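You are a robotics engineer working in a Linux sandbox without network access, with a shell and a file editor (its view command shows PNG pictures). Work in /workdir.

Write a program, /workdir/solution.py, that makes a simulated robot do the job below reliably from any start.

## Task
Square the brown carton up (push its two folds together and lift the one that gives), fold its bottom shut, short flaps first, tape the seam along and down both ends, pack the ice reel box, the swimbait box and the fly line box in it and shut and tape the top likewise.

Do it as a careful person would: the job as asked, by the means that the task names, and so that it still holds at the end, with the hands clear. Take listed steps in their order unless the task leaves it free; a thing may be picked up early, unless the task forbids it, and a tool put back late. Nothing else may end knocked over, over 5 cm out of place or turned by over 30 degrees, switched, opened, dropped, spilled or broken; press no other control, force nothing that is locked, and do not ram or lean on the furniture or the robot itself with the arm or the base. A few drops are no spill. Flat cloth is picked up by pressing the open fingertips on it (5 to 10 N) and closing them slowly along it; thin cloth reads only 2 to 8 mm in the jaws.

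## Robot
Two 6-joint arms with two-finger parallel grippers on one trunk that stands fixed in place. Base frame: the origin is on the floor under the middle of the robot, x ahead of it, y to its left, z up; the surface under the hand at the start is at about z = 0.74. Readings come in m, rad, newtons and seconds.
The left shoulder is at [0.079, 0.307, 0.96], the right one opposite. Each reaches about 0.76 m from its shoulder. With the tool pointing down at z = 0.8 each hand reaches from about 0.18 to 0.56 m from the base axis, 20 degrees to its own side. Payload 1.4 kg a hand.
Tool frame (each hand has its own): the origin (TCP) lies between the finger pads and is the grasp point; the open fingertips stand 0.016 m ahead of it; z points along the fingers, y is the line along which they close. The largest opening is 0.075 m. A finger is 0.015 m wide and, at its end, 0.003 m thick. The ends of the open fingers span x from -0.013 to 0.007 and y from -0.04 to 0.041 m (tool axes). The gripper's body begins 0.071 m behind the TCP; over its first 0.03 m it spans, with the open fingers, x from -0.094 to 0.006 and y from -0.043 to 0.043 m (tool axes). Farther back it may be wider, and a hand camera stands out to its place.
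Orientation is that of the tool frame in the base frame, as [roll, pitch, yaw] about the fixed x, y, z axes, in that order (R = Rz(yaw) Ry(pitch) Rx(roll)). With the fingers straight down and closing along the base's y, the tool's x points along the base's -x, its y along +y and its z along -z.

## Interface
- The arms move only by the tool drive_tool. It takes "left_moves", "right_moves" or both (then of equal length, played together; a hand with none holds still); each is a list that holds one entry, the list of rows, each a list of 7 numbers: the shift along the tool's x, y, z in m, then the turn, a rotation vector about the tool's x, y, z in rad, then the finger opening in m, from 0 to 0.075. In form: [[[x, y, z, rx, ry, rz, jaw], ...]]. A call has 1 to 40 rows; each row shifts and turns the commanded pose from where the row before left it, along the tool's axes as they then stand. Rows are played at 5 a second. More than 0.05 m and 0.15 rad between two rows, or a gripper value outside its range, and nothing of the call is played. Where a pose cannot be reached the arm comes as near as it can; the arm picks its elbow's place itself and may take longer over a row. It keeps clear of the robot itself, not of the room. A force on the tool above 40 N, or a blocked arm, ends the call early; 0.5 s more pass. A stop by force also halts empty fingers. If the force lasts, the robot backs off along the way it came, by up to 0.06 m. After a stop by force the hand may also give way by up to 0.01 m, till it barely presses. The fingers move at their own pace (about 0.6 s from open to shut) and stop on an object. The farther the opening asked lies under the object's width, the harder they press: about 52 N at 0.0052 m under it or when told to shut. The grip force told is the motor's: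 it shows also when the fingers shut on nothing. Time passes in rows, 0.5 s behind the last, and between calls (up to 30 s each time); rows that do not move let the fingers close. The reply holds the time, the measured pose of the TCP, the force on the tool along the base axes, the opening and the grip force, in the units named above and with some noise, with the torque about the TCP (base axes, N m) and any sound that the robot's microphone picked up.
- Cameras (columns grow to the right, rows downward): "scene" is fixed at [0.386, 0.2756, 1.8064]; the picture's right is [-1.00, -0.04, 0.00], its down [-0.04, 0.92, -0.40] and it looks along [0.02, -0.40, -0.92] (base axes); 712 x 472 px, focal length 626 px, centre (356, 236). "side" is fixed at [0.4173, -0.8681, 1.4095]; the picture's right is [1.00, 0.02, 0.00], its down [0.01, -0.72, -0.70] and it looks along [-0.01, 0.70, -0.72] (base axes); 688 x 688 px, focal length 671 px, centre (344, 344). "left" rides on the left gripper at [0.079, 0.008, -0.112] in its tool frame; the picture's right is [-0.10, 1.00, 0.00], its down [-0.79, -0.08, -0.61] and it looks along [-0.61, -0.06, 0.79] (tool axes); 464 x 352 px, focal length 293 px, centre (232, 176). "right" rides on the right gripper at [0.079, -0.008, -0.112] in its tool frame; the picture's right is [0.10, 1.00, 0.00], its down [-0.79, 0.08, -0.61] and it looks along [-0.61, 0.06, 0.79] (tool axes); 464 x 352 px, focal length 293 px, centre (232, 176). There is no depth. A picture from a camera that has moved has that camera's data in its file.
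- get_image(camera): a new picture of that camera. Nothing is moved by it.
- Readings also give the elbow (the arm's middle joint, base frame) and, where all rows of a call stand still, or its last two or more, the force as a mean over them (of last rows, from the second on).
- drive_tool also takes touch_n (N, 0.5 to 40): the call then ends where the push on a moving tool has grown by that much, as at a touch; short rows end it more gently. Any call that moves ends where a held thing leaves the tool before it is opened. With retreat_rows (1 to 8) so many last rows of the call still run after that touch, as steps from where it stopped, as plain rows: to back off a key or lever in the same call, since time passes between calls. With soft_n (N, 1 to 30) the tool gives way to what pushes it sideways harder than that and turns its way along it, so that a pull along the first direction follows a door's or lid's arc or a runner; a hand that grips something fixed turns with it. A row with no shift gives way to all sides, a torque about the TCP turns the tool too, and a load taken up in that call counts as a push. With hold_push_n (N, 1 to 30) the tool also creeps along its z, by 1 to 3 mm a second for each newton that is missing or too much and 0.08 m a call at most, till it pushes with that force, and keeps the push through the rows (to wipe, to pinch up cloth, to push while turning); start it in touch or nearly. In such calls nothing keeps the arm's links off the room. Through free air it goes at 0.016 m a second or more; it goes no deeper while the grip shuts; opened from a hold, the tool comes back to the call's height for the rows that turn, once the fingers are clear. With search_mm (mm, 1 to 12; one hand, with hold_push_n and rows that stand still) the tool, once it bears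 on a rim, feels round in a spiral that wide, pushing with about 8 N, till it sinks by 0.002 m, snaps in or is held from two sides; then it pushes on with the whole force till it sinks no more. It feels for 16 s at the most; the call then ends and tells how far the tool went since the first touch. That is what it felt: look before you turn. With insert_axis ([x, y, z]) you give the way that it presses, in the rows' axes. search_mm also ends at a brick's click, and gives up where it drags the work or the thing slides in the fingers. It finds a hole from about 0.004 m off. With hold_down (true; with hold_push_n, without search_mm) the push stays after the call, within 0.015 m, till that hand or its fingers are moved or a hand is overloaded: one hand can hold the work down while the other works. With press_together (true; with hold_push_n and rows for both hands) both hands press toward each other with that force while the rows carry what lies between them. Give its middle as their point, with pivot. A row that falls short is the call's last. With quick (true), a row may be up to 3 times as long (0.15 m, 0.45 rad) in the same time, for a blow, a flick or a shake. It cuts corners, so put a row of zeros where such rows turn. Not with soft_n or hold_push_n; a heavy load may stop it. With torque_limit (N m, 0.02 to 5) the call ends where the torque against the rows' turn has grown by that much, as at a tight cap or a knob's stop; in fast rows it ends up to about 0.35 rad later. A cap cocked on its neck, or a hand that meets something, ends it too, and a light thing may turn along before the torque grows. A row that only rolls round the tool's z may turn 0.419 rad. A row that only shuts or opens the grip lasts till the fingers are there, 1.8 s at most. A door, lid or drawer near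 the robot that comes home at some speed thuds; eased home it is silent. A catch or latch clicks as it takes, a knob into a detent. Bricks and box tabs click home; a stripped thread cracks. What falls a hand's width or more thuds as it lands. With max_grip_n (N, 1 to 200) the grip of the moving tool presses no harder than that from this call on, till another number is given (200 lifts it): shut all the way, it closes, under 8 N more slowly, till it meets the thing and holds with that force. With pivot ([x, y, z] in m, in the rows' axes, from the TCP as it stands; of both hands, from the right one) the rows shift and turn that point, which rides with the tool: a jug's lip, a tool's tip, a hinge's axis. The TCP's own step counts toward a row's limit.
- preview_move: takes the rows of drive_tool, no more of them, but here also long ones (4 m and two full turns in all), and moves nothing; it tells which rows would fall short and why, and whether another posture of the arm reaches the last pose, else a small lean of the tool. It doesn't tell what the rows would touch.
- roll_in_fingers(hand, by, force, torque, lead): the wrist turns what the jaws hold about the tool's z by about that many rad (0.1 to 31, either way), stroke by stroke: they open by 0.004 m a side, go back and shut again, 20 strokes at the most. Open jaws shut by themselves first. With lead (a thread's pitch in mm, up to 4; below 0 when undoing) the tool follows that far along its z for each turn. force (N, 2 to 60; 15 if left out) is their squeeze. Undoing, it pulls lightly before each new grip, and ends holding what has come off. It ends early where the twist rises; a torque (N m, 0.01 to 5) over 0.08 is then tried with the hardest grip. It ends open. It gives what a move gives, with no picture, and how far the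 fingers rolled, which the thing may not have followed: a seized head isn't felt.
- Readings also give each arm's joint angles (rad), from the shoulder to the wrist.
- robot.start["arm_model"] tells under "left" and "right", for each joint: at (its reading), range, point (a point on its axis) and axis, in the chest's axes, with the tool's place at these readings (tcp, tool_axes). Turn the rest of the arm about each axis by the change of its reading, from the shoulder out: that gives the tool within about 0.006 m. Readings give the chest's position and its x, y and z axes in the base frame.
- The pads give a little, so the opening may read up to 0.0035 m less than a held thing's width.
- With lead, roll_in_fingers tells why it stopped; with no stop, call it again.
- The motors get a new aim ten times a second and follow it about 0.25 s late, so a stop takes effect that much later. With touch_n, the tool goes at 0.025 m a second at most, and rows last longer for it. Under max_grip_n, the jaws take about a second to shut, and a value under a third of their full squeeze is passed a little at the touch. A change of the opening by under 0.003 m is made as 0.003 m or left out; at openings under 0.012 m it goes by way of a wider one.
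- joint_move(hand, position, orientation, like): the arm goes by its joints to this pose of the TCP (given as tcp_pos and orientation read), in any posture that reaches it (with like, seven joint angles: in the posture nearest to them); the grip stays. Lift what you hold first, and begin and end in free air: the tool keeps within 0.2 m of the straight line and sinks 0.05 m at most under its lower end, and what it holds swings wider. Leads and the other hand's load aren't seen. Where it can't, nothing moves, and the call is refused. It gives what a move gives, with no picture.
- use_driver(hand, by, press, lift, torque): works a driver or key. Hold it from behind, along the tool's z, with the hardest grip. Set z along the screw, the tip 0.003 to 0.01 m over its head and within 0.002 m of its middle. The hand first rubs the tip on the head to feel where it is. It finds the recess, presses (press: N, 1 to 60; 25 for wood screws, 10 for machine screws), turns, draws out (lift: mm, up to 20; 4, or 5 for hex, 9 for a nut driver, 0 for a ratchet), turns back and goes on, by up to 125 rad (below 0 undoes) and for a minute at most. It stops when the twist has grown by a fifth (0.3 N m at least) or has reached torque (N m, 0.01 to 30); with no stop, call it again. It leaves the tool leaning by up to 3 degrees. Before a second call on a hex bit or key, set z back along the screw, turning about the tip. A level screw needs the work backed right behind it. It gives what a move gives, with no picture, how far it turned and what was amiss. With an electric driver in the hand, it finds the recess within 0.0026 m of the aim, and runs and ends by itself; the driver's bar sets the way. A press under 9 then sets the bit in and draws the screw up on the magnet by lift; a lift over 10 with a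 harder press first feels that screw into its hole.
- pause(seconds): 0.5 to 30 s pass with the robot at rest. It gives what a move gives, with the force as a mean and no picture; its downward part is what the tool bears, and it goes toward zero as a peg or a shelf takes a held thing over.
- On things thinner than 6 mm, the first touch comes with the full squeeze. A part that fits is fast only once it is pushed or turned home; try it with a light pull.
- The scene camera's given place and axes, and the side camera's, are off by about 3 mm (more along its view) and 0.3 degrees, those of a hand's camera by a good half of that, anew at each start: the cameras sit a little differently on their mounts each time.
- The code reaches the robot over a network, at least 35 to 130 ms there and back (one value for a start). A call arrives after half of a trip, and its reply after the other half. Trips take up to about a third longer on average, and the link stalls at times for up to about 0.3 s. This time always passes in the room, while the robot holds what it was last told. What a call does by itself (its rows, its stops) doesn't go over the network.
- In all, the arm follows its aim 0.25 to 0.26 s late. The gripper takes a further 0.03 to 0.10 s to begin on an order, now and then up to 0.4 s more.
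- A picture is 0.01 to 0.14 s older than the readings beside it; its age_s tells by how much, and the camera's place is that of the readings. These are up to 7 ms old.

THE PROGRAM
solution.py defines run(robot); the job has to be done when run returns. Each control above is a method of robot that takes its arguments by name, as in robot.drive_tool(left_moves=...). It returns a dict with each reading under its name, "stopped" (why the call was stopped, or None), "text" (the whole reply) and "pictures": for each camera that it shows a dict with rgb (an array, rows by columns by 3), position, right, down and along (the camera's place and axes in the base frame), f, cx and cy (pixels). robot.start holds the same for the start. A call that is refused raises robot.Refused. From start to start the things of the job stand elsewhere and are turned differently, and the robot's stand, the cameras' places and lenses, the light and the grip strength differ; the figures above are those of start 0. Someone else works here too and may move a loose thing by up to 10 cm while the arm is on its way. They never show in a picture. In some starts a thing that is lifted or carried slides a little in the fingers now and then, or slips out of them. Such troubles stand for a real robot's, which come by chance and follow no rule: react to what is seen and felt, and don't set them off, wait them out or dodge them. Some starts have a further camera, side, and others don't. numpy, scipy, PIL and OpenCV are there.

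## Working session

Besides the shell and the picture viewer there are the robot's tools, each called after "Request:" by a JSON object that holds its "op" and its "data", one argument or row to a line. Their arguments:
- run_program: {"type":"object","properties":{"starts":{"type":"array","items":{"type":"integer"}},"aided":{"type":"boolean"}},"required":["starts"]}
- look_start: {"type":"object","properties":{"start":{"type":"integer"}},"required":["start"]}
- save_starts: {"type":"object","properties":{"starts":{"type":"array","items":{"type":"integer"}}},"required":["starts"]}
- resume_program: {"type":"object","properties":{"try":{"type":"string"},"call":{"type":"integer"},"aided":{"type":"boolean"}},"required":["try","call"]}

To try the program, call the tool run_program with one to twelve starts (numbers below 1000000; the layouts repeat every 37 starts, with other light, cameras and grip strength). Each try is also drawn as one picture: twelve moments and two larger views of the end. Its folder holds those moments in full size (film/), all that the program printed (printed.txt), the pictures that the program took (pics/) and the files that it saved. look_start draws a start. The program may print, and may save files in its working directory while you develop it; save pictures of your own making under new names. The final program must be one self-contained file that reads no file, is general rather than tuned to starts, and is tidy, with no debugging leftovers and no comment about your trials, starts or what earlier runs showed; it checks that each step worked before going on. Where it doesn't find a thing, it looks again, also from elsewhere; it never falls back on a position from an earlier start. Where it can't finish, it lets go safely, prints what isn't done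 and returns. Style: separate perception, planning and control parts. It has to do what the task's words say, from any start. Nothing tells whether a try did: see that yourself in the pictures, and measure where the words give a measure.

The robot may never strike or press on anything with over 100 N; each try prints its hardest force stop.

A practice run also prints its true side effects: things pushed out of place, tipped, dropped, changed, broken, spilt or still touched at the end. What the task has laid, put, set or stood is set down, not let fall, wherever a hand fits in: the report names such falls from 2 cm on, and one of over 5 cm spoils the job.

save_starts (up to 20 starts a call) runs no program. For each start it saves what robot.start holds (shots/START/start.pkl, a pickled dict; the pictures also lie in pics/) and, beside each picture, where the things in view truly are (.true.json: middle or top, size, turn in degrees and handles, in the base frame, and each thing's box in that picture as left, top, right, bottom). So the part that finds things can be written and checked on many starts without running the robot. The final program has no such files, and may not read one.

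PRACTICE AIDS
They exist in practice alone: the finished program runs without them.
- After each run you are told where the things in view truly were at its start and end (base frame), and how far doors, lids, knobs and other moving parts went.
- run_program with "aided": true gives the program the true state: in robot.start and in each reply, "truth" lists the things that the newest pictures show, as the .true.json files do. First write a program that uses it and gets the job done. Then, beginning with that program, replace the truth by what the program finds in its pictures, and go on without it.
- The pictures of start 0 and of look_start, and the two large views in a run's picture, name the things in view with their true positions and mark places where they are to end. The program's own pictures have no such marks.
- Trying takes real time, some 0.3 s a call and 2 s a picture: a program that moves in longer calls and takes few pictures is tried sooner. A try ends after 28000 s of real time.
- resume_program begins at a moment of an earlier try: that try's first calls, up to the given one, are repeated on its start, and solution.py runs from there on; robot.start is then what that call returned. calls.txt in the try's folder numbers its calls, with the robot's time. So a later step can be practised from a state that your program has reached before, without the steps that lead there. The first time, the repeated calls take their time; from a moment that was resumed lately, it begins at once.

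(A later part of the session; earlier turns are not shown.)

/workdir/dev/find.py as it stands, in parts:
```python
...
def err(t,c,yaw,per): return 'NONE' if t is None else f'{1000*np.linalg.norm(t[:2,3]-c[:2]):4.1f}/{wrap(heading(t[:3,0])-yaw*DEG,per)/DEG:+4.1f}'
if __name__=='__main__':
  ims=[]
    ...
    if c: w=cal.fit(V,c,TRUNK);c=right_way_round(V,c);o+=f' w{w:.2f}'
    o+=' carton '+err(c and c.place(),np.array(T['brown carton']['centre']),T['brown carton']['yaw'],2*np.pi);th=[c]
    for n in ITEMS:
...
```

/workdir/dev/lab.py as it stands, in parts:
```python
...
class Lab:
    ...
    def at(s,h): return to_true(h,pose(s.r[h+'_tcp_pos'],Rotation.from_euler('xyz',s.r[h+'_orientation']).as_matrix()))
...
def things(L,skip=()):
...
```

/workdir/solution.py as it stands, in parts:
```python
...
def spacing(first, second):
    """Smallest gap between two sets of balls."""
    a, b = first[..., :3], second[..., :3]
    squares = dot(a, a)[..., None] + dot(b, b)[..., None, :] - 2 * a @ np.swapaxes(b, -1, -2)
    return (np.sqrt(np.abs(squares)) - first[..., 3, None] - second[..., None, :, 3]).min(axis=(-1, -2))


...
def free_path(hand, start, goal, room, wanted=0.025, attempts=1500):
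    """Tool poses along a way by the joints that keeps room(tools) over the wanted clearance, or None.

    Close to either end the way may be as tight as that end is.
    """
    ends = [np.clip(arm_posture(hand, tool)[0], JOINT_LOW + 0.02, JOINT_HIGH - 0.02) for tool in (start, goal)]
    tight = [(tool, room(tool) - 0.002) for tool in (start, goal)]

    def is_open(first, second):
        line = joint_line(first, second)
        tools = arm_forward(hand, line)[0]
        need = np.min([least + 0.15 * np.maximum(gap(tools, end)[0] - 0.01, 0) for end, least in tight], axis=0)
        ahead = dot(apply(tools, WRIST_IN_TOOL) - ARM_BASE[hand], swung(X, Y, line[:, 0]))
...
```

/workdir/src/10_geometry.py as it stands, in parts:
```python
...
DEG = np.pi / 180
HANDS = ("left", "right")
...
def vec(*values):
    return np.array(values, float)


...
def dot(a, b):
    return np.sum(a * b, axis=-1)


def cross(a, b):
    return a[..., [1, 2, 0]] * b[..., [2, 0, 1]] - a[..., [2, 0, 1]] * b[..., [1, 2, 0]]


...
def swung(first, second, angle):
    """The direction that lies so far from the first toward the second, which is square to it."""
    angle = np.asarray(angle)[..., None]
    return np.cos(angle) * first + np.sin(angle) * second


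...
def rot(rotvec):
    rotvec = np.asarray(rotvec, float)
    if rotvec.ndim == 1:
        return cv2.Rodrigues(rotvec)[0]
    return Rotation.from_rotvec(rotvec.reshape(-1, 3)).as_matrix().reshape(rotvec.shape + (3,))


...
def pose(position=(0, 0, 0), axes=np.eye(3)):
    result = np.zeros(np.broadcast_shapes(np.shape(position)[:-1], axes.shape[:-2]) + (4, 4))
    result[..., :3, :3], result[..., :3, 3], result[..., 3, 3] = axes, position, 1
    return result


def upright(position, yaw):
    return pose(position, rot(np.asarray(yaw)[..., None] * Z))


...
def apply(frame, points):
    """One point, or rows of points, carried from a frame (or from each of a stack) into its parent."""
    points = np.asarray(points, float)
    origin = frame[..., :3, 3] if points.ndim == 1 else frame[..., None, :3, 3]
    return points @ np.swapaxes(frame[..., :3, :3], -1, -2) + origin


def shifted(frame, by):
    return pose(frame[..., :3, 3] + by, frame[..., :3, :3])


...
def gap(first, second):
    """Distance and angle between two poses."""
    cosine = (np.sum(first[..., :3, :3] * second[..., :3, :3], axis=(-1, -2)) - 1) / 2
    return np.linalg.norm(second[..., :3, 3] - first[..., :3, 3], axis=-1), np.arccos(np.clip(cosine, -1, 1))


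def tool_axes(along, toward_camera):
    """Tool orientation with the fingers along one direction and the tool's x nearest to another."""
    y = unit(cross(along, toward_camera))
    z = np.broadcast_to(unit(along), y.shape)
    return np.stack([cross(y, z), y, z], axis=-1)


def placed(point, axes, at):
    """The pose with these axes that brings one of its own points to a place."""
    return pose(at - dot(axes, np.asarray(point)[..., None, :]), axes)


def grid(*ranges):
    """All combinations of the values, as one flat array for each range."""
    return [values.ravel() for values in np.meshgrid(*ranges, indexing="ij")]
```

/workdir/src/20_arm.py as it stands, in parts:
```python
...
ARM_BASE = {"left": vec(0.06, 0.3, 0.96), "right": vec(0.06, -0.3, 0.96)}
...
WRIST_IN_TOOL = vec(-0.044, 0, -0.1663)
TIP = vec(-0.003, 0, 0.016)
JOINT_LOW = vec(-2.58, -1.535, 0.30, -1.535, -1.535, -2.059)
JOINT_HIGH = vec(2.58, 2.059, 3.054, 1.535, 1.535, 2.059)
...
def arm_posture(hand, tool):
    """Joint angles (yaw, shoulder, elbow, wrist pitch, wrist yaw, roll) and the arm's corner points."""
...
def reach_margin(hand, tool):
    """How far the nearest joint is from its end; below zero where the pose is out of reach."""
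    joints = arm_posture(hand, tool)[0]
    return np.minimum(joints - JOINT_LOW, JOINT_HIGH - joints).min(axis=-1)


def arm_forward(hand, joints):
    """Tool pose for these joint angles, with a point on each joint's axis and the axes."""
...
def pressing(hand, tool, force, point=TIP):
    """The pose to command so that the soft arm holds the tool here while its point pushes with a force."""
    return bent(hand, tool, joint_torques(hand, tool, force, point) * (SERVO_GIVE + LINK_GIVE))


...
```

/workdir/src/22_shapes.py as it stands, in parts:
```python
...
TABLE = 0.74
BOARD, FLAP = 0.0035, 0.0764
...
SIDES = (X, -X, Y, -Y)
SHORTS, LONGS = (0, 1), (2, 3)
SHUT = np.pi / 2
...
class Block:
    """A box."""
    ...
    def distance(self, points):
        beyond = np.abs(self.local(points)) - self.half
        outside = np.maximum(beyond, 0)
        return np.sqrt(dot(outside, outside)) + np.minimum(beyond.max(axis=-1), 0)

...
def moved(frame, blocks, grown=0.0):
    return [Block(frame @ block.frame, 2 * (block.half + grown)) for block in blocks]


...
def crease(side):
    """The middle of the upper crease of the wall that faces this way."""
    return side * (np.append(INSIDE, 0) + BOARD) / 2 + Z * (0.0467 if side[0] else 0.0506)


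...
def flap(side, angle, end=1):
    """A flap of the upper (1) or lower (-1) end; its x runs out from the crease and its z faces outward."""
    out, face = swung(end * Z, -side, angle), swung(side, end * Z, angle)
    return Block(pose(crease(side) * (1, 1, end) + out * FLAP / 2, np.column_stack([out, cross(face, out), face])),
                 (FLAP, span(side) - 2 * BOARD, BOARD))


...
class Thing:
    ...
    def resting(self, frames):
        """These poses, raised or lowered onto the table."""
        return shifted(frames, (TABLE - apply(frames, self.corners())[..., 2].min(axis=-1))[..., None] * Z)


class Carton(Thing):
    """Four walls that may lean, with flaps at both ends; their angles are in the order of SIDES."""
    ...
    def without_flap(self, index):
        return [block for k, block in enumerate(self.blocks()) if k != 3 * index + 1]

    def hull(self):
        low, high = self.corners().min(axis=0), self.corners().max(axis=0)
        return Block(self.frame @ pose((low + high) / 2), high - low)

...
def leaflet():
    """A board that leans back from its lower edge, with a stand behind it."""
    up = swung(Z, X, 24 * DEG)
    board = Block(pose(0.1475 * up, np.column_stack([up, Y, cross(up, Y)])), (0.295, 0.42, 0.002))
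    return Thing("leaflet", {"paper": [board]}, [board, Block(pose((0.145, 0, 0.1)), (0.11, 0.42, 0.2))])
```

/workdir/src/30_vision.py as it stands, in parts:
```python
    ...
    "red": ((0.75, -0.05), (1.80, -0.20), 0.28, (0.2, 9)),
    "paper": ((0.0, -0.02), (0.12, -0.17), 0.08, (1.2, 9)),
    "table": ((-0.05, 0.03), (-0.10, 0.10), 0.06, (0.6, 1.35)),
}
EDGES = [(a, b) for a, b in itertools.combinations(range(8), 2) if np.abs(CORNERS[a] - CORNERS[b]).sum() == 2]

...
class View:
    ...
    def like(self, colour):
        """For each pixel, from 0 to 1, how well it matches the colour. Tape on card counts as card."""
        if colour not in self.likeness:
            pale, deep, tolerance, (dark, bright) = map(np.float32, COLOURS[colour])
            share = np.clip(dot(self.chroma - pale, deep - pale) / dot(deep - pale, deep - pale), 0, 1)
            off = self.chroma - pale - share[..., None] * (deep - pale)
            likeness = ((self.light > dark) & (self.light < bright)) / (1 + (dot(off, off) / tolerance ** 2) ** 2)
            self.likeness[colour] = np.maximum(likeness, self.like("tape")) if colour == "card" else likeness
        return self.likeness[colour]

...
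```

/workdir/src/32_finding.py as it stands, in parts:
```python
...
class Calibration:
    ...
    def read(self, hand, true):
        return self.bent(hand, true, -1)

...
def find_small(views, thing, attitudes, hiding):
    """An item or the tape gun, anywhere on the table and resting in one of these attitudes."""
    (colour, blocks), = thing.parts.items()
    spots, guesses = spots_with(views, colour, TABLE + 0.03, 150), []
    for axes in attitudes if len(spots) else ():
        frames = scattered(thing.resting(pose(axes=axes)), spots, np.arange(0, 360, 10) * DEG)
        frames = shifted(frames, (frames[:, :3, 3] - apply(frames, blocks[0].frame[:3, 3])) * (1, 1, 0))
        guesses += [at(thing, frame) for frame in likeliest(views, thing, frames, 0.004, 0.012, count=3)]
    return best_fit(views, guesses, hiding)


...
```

View /workdir/v/a.jpg

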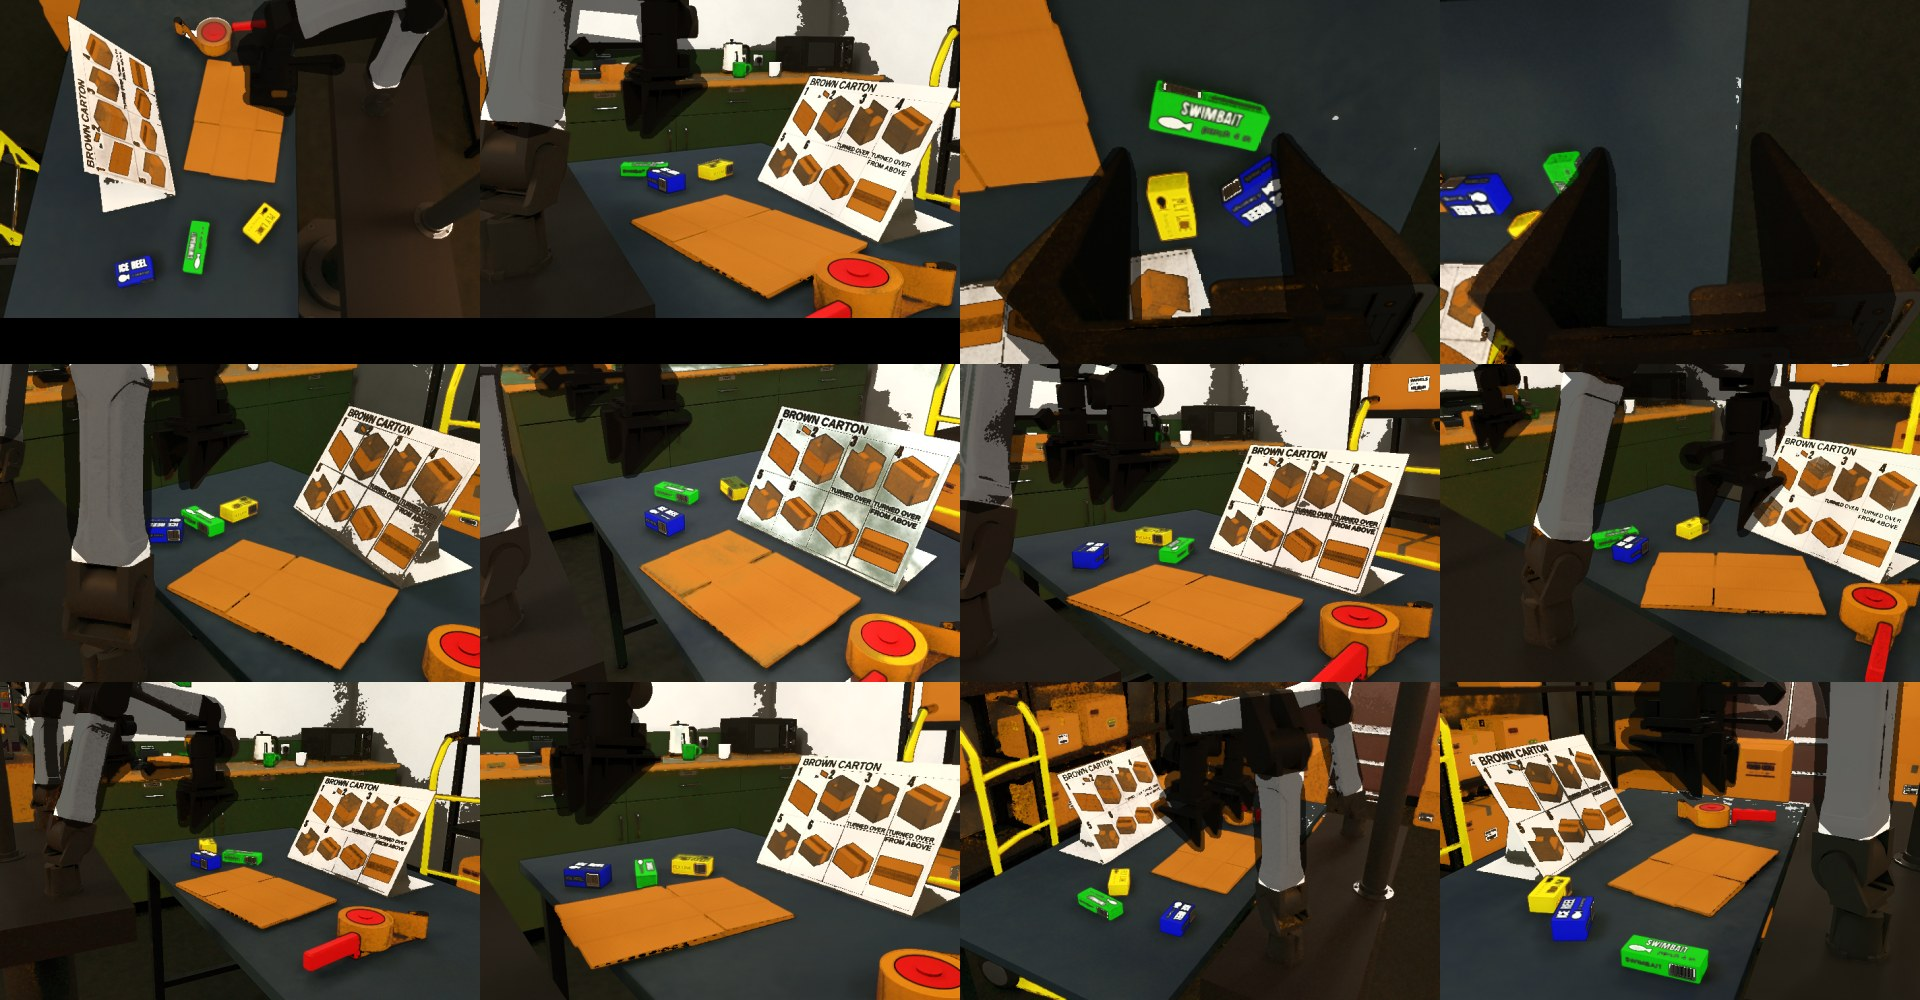

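```bash
cd /workdir; python3 - <<'EOF'
s=open('src/30_vision.py').read()
s=s.replace('''            self.likeness[colour] = np.maximum(likeness, self.like("tape")) if colour == "card" else likeness
''','''            if colour == "card":
                likeness = np.maximum(likeness, self.like("tape"))
            if colour in PRINTED:
                likeness = cv2.morphologyEx(likeness, cv2.MORPH_CLOSE, cv2.getStructuringElement(cv2.MORPH_ELLIPSE, (9, 9)))
            self.likeness[colour] = likeness
''').replace('''Tape on card counts as card."""''','''Tape and print count as what they are on."""''').replace('EDGES = [','PRINTED = ("blue", "green", "yellow", "paper")\nEDGES = [').replace('(1.2, 9)','(1.1, 9)').replace('(0.12, -0.17), 0.08','(0.14, -0.2), 0.09')
open('src/30_vision.py','w').write(s)
EOF
cat > src/25_clearance.py <<'EOF'
# ----------------------------------------------------------------------------------------------
# The robot's shape and its clearance. Arms are sets of balls, obstacles are blocks
# ----------------------------------------------------------------------------------------------

OPEN = 0.075
FINGER_BALLS = np.array(
    [(x, 0.002, 0.012, 0.004) for x in (-0.009, 0.001)]
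    + [(x, 0.003, -0.002, 0.005) for x in (-0.018, -0.008, 0.001)]
    + [(x, 0.005, -0.02, 0.007) for x in (-0.031, -0.016, -0.001)]
    + [(x, 0.008, -0.04, 0.009) for x in (-0.05, -0.027, -0.004)]
    + [(x, 0.011, -0.064, 0.012) for x in (-0.09, -0.062, -0.034, -0.006)])
PALM_BALLS = np.array(
    [(x, y, -0.083, 0.016) for x in (-0.082, -0.044, -0.008) for y in (-0.03, 0, 0.03)]
    + [(-0.044, 0, -0.11, 0.031), (-0.044, 0, -0.14, 0.031), (-0.085, 0, -0.11, 0.018)]
    + [(x, 0, -0.123, 0.009) for x in (0, 0.02, 0.04, 0.06)] + [(0.085, 0, -0.123, 0.018)])
LINK_RADII = vec(0.036, 0.036, 0.045, 0.04, 0.04, 0.04, 0.04, 0.05, 0.04, 0.04, 0.04, 0.05)
LIMB_ENDS = (15, 30, 39, 42, 47, 49, 55)
FINGERS, PALM, LINKS, UPPER_LINK = slice(0, 30), slice(30, 47), slice(47, 59), slice(55, 59)
TABLE_BLOCK = Block(pose((0.6, 0, TABLE - 0.25)), (1.0, 2.4, 0.5))
TRUNK = [Block(pose((0, 0, 0.83)), (0.32, 0.88, 0.07)), Block(pose((-0.02, 0, 1.3)), (0.09, 0.09, 1.0))]
PLINTHS = [Block(pose(base - 0.06 * Z), (0.09, 0.09, 0.1)) for base in ARM_BASE.values()]


def with_radii(points, radii):
    return np.concatenate([points, np.broadcast_to(radii[:, None], points.shape[:-1] + (1,))], axis=-1)


def moved_balls(frame, balls):
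    return with_radii(apply(frame, balls[:, :3]), balls[:, 3])


def arm_balls(hand, tool, opening, load=None):
    """Fingers, palm, links and, last, what the hand carries."""
    finger = FINGER_BALLS + (0, opening / 2, 0, 0)
    joints, (shoulder, elbow, wrist, centre) = arm_posture(hand, tool)
    motor = centre + 0.035 * swung(Z, swung(X, Y, joints[..., 0]), joints[..., 1:4].sum(axis=-1) - np.pi / 2)
    links = [centre, motor] + [wrist + share * (elbow - wrist) for share in np.linspace(0, 1, 6)]
    links += [elbow + share * (shoulder - elbow) for share in (0.25, 0.5, 0.75, 1)]
    balls = [moved_balls(tool, np.vstack([finger, finger * (1, -1, 1, 1), PALM_BALLS])),
             with_radii(np.stack(links, axis=-2), LINK_RADII)]
    return np.concatenate(balls + ([] if load is None else [moved_balls(tool, load)]), axis=-2)


def clearance(balls, blocks):
    gaps = [(block.distance(balls[..., :3]) - balls[..., 3]).min(axis=-1) for block in blocks]
    return np.min(gaps, axis=0) if gaps else np.ones(balls.shape[:-2])


def spacing(first, second):
    """Smallest gap between two sets of balls."""
    a, b = first[..., :3], second[..., :3]
    squares = dot(a, a)[..., None] + dot(b, b)[..., None, :] - 2 * a @ np.swapaxes(b, -1, -2)
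    return (np.sqrt(np.abs(squares)) - first[..., 3, None] - second[..., None, :, 3]).min(axis=(-1, -2))


def own_room(balls):
    """How far an arm and its load stay from the robot's body and from the arm's own upper part."""
    outer = np.delete(balls, np.arange(LINKS.start, LINKS.stop), axis=-2)
    return np.min([clearance(balls, TRUNK), clearance(outer, PLINTHS) - 0.015,
                   spacing(outer, balls[..., UPPER_LINK, :]) - 0.02], axis=0)


def joint_line(start, end, step=0.04):
    count = int(np.ceil(np.abs((end - start) * (1, 1, 1, 0.6, 0.5, 0.4)).max() / step)) + 1
    return np.linspace(start, end, count + 1)[1:]


def free_path(hand, start, goal, room, wanted=0.025, attempts=1500):
    """Tool poses along a way by the joints that keeps room(tools) over the wanted clearance, or None.

    Close to either end the way may be as tight as that end is.
    """
    ends = [np.clip(arm_posture(hand, tool)[0], JOINT_LOW + 0.02, JOINT_HIGH - 0.02) for tool in (start, goal)]
    tight = [(tool, room(tool) - 0.002) for tool in (start, goal)]

    def is_open(first, second):
        line = joint_line(first, second)
        tools = arm_forward(hand, line)[0]
        need = np.min([least + 0.15 * np.maximum(gap(tools, end)[0] - 0.01, 0) for end, least in tight], axis=0)
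        ahead = dot(apply(tools, WRIST_IN_TOOL) - ARM_BASE[hand], swung(X, Y, line[:, 0]))
        return ahead.min() > 0.08 and np.all(room(tools) >= np.minimum(need, wanted))

    random = np.random.default_rng(0)
    trees = [[[end]] for end in ends]
    way = ends if is_open(*ends) else None
    for attempt in range(attempts):
        if way is not None:
            break
        grown, other = trees[attempt % 2], trees[1 - attempt % 2]
        branch = grown[random.integers(len(grown))]
        step = random.normal(size=6) * (0.5, 0.5, 0.5, 1, 1, 1) - (0, 0.3, 0.2, 0, 0, 0)
        joints = np.clip(branch[-1] + step * random.choice([0.1, 0.3, 0.6]), JOINT_LOW + 0.1, JOINT_HIGH - 0.1)
        if is_open(branch[-1], joints):
            grown.append(branch + [joints])
            for twig in sorted(other, key=lambda b: np.linalg.norm(b[-1] - joints))[:2]:
                if way is None and is_open(joints, twig[-1]):
                    way = (grown[-1] + twig[::-1])[::1 - 2 * (attempt % 2)]
    if way is None:
        return None
    path, here = [], 0
    while here < len(way) - 1:
        there = next(k for k in range(len(way) - 1, here, -1) if k == here + 1 or is_open(way[here], way[k]))
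        path += list(arm_forward(hand, joint_line(way[here], way[there]))[0])
        here = there
    return path + [goal]


EOF
cat > src/40_scene.py <<'EOF'
# ----------------------------------------------------------------------------------------------
# Planning: the scene, and the rating of moves. A worth is the least margin of any joint, in rad,
# or the least clearance, with a centimetre counted as a quarter of a radian
# ----------------------------------------------------------------------------------------------

CARTON, GUN, LEAFLET = "brown carton", "tape gun", "leaflet"
AMPLE, PER_METRE, LEAST = 0.4, 25, 0.04


class Mishap(Exception):
    """A step has gone wrong; it may be tried again."""


class Scene:
    """What is known of the table and of the things on it."""

    def __init__(self):
        self.things, self.table = {}, None

    @property
    def carton(self):
        return self.things[CARTON]

    def put(self, thing):
        self.things[thing.name] = thing

    def having(self, *things):
        """A copy of the scene in which these things are otherwise."""
        twin = copy.copy(self)
        twin.things = {**self.things, **{thing.name: thing for thing in things}}
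        return twin

    def blocks(self, *but):
        """The things as obstacles, a carton as its hull."""
        groups = [[thing.hull()] if name == CARTON else thing.blocks(0.008 * (name == LEAFLET))
                  for name, thing in self.things.items() if name not in but]
        return sum(groups, [])

    def hiding(self, name):
        """What may hide a thing from a camera."""
        return TRUNK + PLINTHS + [block for other, thing in self.things.items() if other != name
                                  for block in thing.blocks()]

    def inland(self, points):
        """How far points lie within the table's edges."""
        return -(points[..., :2] @ self.table[:, :2].T + self.table[:, 2]).max(axis=-1)


def attitudes(tilts, step=20):
    """Tool orientations with the fingers leaning by these angles from straight down, every way round."""
    tilt, azimuth, roll = grid(np.array(tilts) * DEG, *[np.arange(0, 360, step) * DEG] * 2)
    along, level = swung(-Z, swung(X, Y, azimuth), tilt), swung(Y, -X, azimuth)
    return tool_axes(along, swung(level, cross(along, level), roll))[(tilt > 0) | (azimuth == 0)]


def worth(hand, tools, opening, blocks, load=None, slack=0.0, score=None):
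    """The worth of each candidate; tools are stacked by moment, then by candidate. Slack adds to the clearance."""
    tools = np.asarray(tools)
    reach = reach_margin(hand, tools).min(axis=0)
    score = np.minimum(reach - 0.6 * np.maximum(reach - AMPLE / 2, 0), AMPLE if score is None else score)
    for moment in tools:
        keep = np.flatnonzero(score > 0)
        for part in np.array_split(keep, len(keep) // 500 + 1) if len(keep) else ():
            balls = arm_balls(hand, moment[part], opening, load)
            room = np.minimum(clearance(balls, blocks) + slack, own_room(balls) / 2)
            score[part] = np.minimum(score[part], PER_METRE * room)
    return score


def best(score, what):
    index = np.unravel_index(np.argmax(score), np.shape(score))
    if score[index] < LEAST:
        raise Mishap("the arms find no way to " + what)
    return index if len(index) > 1 else index[0]


def apart(first, second):
    """The worth of the gap between the two arms."""
    return 5 * (spacing(first[..., 1::2, :], second[..., 1::2, :]) - 0.025)


def best_pair(tools, scores, openings, what, count=40):
    """For each hand the index of its candidate, so that both are good and the arms stay apart."""
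    picks, balls = {}, {}
    for hand in HANDS:
        order = np.argsort(-scores[hand])[:max(np.sum(scores[hand] > scores[hand].max() / 2), 1)]
        picks[hand] = order[np.unique(np.int32(np.linspace(0, 1, count) ** 2 * (len(order) - 1)))]
        balls[hand] = arm_balls(hand, np.asarray(tools[hand])[:, picks[hand]], openings[hand])
    gaps = np.min([apart(left[:, None], right) for left, right in zip(*balls.values())], axis=0)
    left, right = (scores[hand][picks[hand]] for hand in HANDS)
    score = np.minimum(np.minimum.outer(left, right), gaps) + 0.02 * np.add.outer(left, right)
    return {hand: picks[hand][index] for hand, index in zip(HANDS, best(score, what))}, score.max()


class Stroke:
    """Tool poses in turn, each with the force that a point of the tool is to push with there."""

    def __init__(self, hand, tools, forces=(0, 0, 0), points=TIP, worth=0.0):
        self.hand, self.tools, self.worth = hand, np.asarray(tools), worth
        self.forces, self.points = (np.broadcast_to(values, (len(tools), 3)) for values in (forces, points))

    def aims(self):
        return [pressing(self.hand, *moment) for moment in zip(self.tools, self.forces, self.points)]


EOF
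cat > src/44_plan_flaps.py <<'EOF'
# ----------------------------------------------------------------------------------------------
# Planning: folding flaps. The carton is light and slides, so flaps are pressed from above or pinched
# ----------------------------------------------------------------------------------------------

TIP_HEEL, TIP_TOE, SLANT = vec(-0.013, 0, 0.016), vec(0.007, 0, 0.016), vec(-0.034, 0, -0.015)


def on_edge(side, angle, axes, along):
    """The pose that sets a shut finger's slanted back on a flap's free edge, or its tip on the face; and that point."""
    lower = np.where(axes[..., 2, 1] > 0, -1.0, 1.0)[..., None] * Y
    slant, tip = SLANT + 0.010 * lower, TIP_HEEL + 0.003 * lower
    out, face = swung(Z, -side, angle), swung(side, Z, angle)
    edge = crease(side) + FLAP * out + BOARD / 2 * face + along[..., None] * cross(Z, side)
    sunk = np.maximum(-dot(dot(axes, (tip - slant)[..., None, :]), face), 0)[..., None]
    return placed(slant, axes, edge + sunk * face), np.where(sunk > 0, tip, slant)


def plan_fold(scene, index, last, firmness=1.0):
    """One hand's stroke that wedges a flap over from above, beginning in the air over it."""
    carton, side = scene.carton, SIDES[index]
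    seat, first = carton.seat(index), carton.upper[index]
    axes = attitudes(range(0, 71, 10), 15)
    back = axes @ (SLANT - TIP_HEEL) - 0.007 * np.abs(axes[:, 2, 1:2]) * Z
    slope = np.arctan2(back[:, 2], -back @ side)
    axes = axes[(slope > 17 * DEG) & (slope < 42 * DEG) & (-back @ side > 0.021)]
    pick, along, rise = grid(np.arange(len(axes)), vec(-0.035, 0, 0.035) if side[1] else vec(-0.015, 0.015), vec(0, 30) * DEG)

    def contact(angle, k):
        turn = rise[k] * np.clip((angle - 35 * DEG) / (45 * DEG), 0, 1)
        tool, point = on_edge(side, angle, rot(turn[..., None] * cross(Z, side)) @ axes[pick[k]], along[k])
        return seat @ tool, point

    angles = np.linspace(first, last, 5)
    tools = np.array([contact(angle, slice(None))[0] for angle in angles])
    others = scene.blocks(CARTON) + [block for block in carton.without_flap(index) if block.frame[2, 3] > seat[2, 3] - 0.01]
    scores = []
    for hand in HANDS:
        score = worth(hand, np.concatenate([shifted(tools[:1], 0.025 * Z), tools]), 0, others, slack=0.003)
        good = score > 0
        for tool, angle in zip(tools, angles):
            body = arm_balls(hand, tool[good], 0)[:, PALM.start:]
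            score[good] = np.minimum(score[good], PER_METRE * clearance(body, moved(seat, [flap(side, angle)])))
        scores.append(score - np.abs(along) / 2 - rise / 50)
    hand, k = best(np.array(scores), "fold a flap")
    angles = np.append(first, np.linspace(first, last, 17))
    tools, points = map(np.array, zip(*[contact(angle, k) for angle in angles]))
    down = firmness * np.interp(angles / DEG, (0, 10, 25, 50, 90), (14, 14, 10, 7, 9))
    inward = np.interp(angles / DEG, (0, 8, 25, 50), (2, 4, 2.5, 1))
    forces = -(down[:, None] * Z + inward[:, None] * (seat[:3, :3] @ side)) * (np.arange(len(angles)) > 0)[:, None]
    return Stroke(HANDS[hand], tools, forces, points, scores[hand][k])


def plan_straddle(scene, index):
    """A hand, and its pose for any opening and height, with one finger outside an end wall and one on its flap."""
    carton, side = scene.carton, SIDES[index]
    seat, across = carton.seat(index), cross(Z, side)
    tilt, camera, along = grid(np.arange(-45, 46, 3) * DEG, vec(-1, 1), np.arange(-0.03, 0.031, 0.01))
    axes = tool_axes(swung(-Z, across, tilt), camera[:, None] * across)

    def astride(opening, height, k=slice(None)):
        inward = opening / 2 - 0.0027 - 0.45 * max(opening - 0.04, 0)
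        return seat @ placed(TIP, axes[k], crease(side) - inward * side + height * Z + along[k][..., None] * across)

    beside = [block for k in LONGS for block in carton.blocks()[3 * k:3 * k + 2]] + scene.blocks(CARTON)
    tools = [astride(0.06, height) for height in (0.09, 0.03, -0.037)]
    scores = np.array([worth(hand, tools, 0.06, beside) - np.abs(along) for hand in HANDS])
    hand, k = best(scores, "crease a short flap")
    return HANDS[hand], lambda opening, height: astride(opening, height, k), scores.max()


EOF
cat > dev/maps.py <<'EOF'
import sys,glob,time
exec(''.join(open(f).read() for f in sorted(glob.glob('/workdir/src/[1-4]*.py'))))
def scene_at(x,y,psi,top,upper=(0,0,0,0)):
    s=Scene();c=Carton(0,vec(*upper)*DEG,[SHUT*top]*4);c.frame=c.resting(upright(vec(x,y,0),psi*DEG));s.put(c);s.put(at(leaflet(),upright(vec(max(x+.16,.555),-.15,TABLE),0)));return s
def w(f):
    try:
        r=f();h,v=(r.hand,r.worth) if isinstance(r,Stroke) else (r[0],r[-1]);return f'{h[0]}{v:.2f}'.replace('0.','.')
    except Mishap:return '  - '
if __name__=='__main__':
  top=int(sys.argv[1])
  for x,y,p in[(.40,-.22,-50),(.40,-.17,-50),(.42,-.2,-50),(.44,-.18,-45),(.44,-.13,-45),(.42,-.12,-40),(.46,-.15,-45),(.36,0,-90),(.39,.03,-90),(.38,-.15,-70)]:
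    t=time.time();S=lambda *u:scene_at(x,y,p,top,u)
    print(top,x,y,p,'fold',w(lambda:plan_fold(S(0,0,0,0),0,100*DEG)),w(lambda:plan_fold(S(90,0,0,0),1,100*DEG)),'strad',w(lambda:plan_straddle(S(55,0,0,0),0)),w(lambda:plan_straddle(S(90,55,0,0),1)),
     'long',w(lambda:plan_fold(S(97,97,0,0),2,SHUT)),w(lambda:plan_fold(S(97,97,54,0),3,80*DEG)),'|',w(lambda:plan_fold(S(97,97,0,0),3,SHUT)),w(lambda:plan_fold(S(97,97,0,54),2,80*DEG)),f'{time.time()-t:.0f}s',flush=True)
EOF
export OMP_NUM_THREADS=1; python3 dev/maps.py 0 > /tmp/a.txt & python3 dev/maps.py 1 >/tmp/b.txt; wait; cat /tmp/a.txt /tmp/b.txt
```

```text
0 0.4 -0.22 -50 fold r.38 r.39 strad r.11 r.15 long r.39 r.32 | l.34 r.39 1s
0 0.4 -0.17 -50 fold r.39 r.39 strad r.11 r.15 long l.39 l.37 | l.39 r.39 1s
0 0.42 -0.2 -50 fold r.38 r.38 strad r.11 r.15 long r.39 l.33 | l.34 r.39 1s
0 0.44 -0.18 -45 fold r.38 r.39 strad r.05 r.13 long r.39 l.34 | l.36 r.37 1s
0 0.44 -0.13 -45 fold r.39 r.36 strad r.05 r.11 long l.39 l.37 | l.39 r.38 1s
0 0.42 -0.12 -40 fold r.38 r.38 strad r.06 r.12 long l.39 l.39 | l.39 l.39 1s
0 0.46 -0.15 -45 fold r.38 r.39 strad r.05 r.11 long r.39 l.37 | l.39 r.36 1s
0 0.36 0 -90 fold l.39 r.39 strad r.11 l.11 long l.39 r.35 | l.39 l.39 2s
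0 0.39 0.03 -90 fold l.38 r.38 strad r.11 l.11 long l.39 r.33 | r.39 l.39 1s
0 0.38 -0.15 -70 fold r.39 r.39 strad r.14 r.12 long l.39 l.39 | l.39 l.39 1s
1 0.4 -0.22 -50 fold r.39 r.39 strad r.21 r.23 long r.39 l.37 | l.39 r.38 2s
1 0.4 -0.17 -50 fold r.39 r.39 strad r.21 r.23 long l.39 l.39 | l.39 l.39 2s
1 0.42 -0.2 -50 fold r.39 r.39 strad r.20 r.23 long r.39 l.37 | l.39 r.39 2s
1 0.44 -0.18 -45 fold r.39 r.39 strad r.17 r.22 long r.39 l.37 | l.39 r.39 1s
1 0.44 -0.13 -45 fold r.39 r.39 strad r.15 r.21 long l.39 l.39 | l.39 l.39 1s
1 0.42 -0.12 -40 fold r.39 r.39 strad r.17 r.22 long l.39 l.39 | l.39 l.39 2s
1 0.46 -0.15 -45 fold r.39 r.39 strad r.15 r.21 long l.39 l.37 | l.39 r.39 1s
1 0.36 0 -90 fold l.39 l.39 strad r.22 l.22 long l.39 l.39 | l.39 l.39 2s
1 0.39 0.03 -90 fold l.39 l.39 strad r.21 l.22 long l.39 l.39 | l.39 l.39 2s
1 0.38 -0.15 -70 fold r.39 r.39 strad r.23 r.22 long l.39 l.39 | l.39 l.39 2s
```

```bash
cd /workdir; ls; wc -l src/*.py dev/*.py exp/*.py
```

```text
dev
exp
old
pics
runs
shots
solution.py
src
start0
v
   120 src/10_geometry.py
    88 src/20_arm.py
   185 src/22_shapes.py
   107 src/25_clearance.py
   195 src/30_vision.py
   192 src/32_finding.py
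   105 src/40_scene.py
    70 src/44_plan_flaps.py
    17 dev/cal1.py
    23 dev/cal2.py
     8 dev/crop.py
    20 dev/dry.py
    24 dev/fake.py
    21 dev/find.py
     9 dev/fitarm.py
    19 dev/handview.py
   368 dev/lab.py
    10 dev/layouts.py
    20 dev/leaf.py
    14 dev/maps.py
    15 dev/mont.py
    32 dev/nose.py
    22 dev/rect.py
    25 dev/st1.py
    12 dev/st2.py
    27 dev/st3.py
    33 dev/st4.py
    14 dev/st5.py
    12 dev/sum.py
    11 dev/sum2.py
     4 dev/tail.py
    27 dev/vis.py
    30 exp/c1.py
    26 exp/f1.py
    11 exp/f2.py
    14 exp/f3.py
    10 exp/f4.py
     9 exp/f5.py
    22 exp/f6.py
    17 exp/f7.py
    11 exp/f8.py
    14 exp/f9.py
    10 exp/g1.py
     4 exp/g2.py
    15 exp/m1.py
    21 exp/p1.py
     6 exp/r1.py
    21 exp/sq1.py
    24 exp/sq2.py
    23 exp/sq3.py
    21 exp/sq4.py
    24 exp/sq5.py
    22 exp/sq6.py
    29 exp/sq7.py
    20 exp/sq8.py
    14 exp/t1.py
    13 exp/t2.py
     8 exp/t3.py
     7 exp/t4.py
    10 exp/t5.py
    13 exp/t6.py
     7 exp/t7.py
    16 exp/t8.py
  2341 total
```

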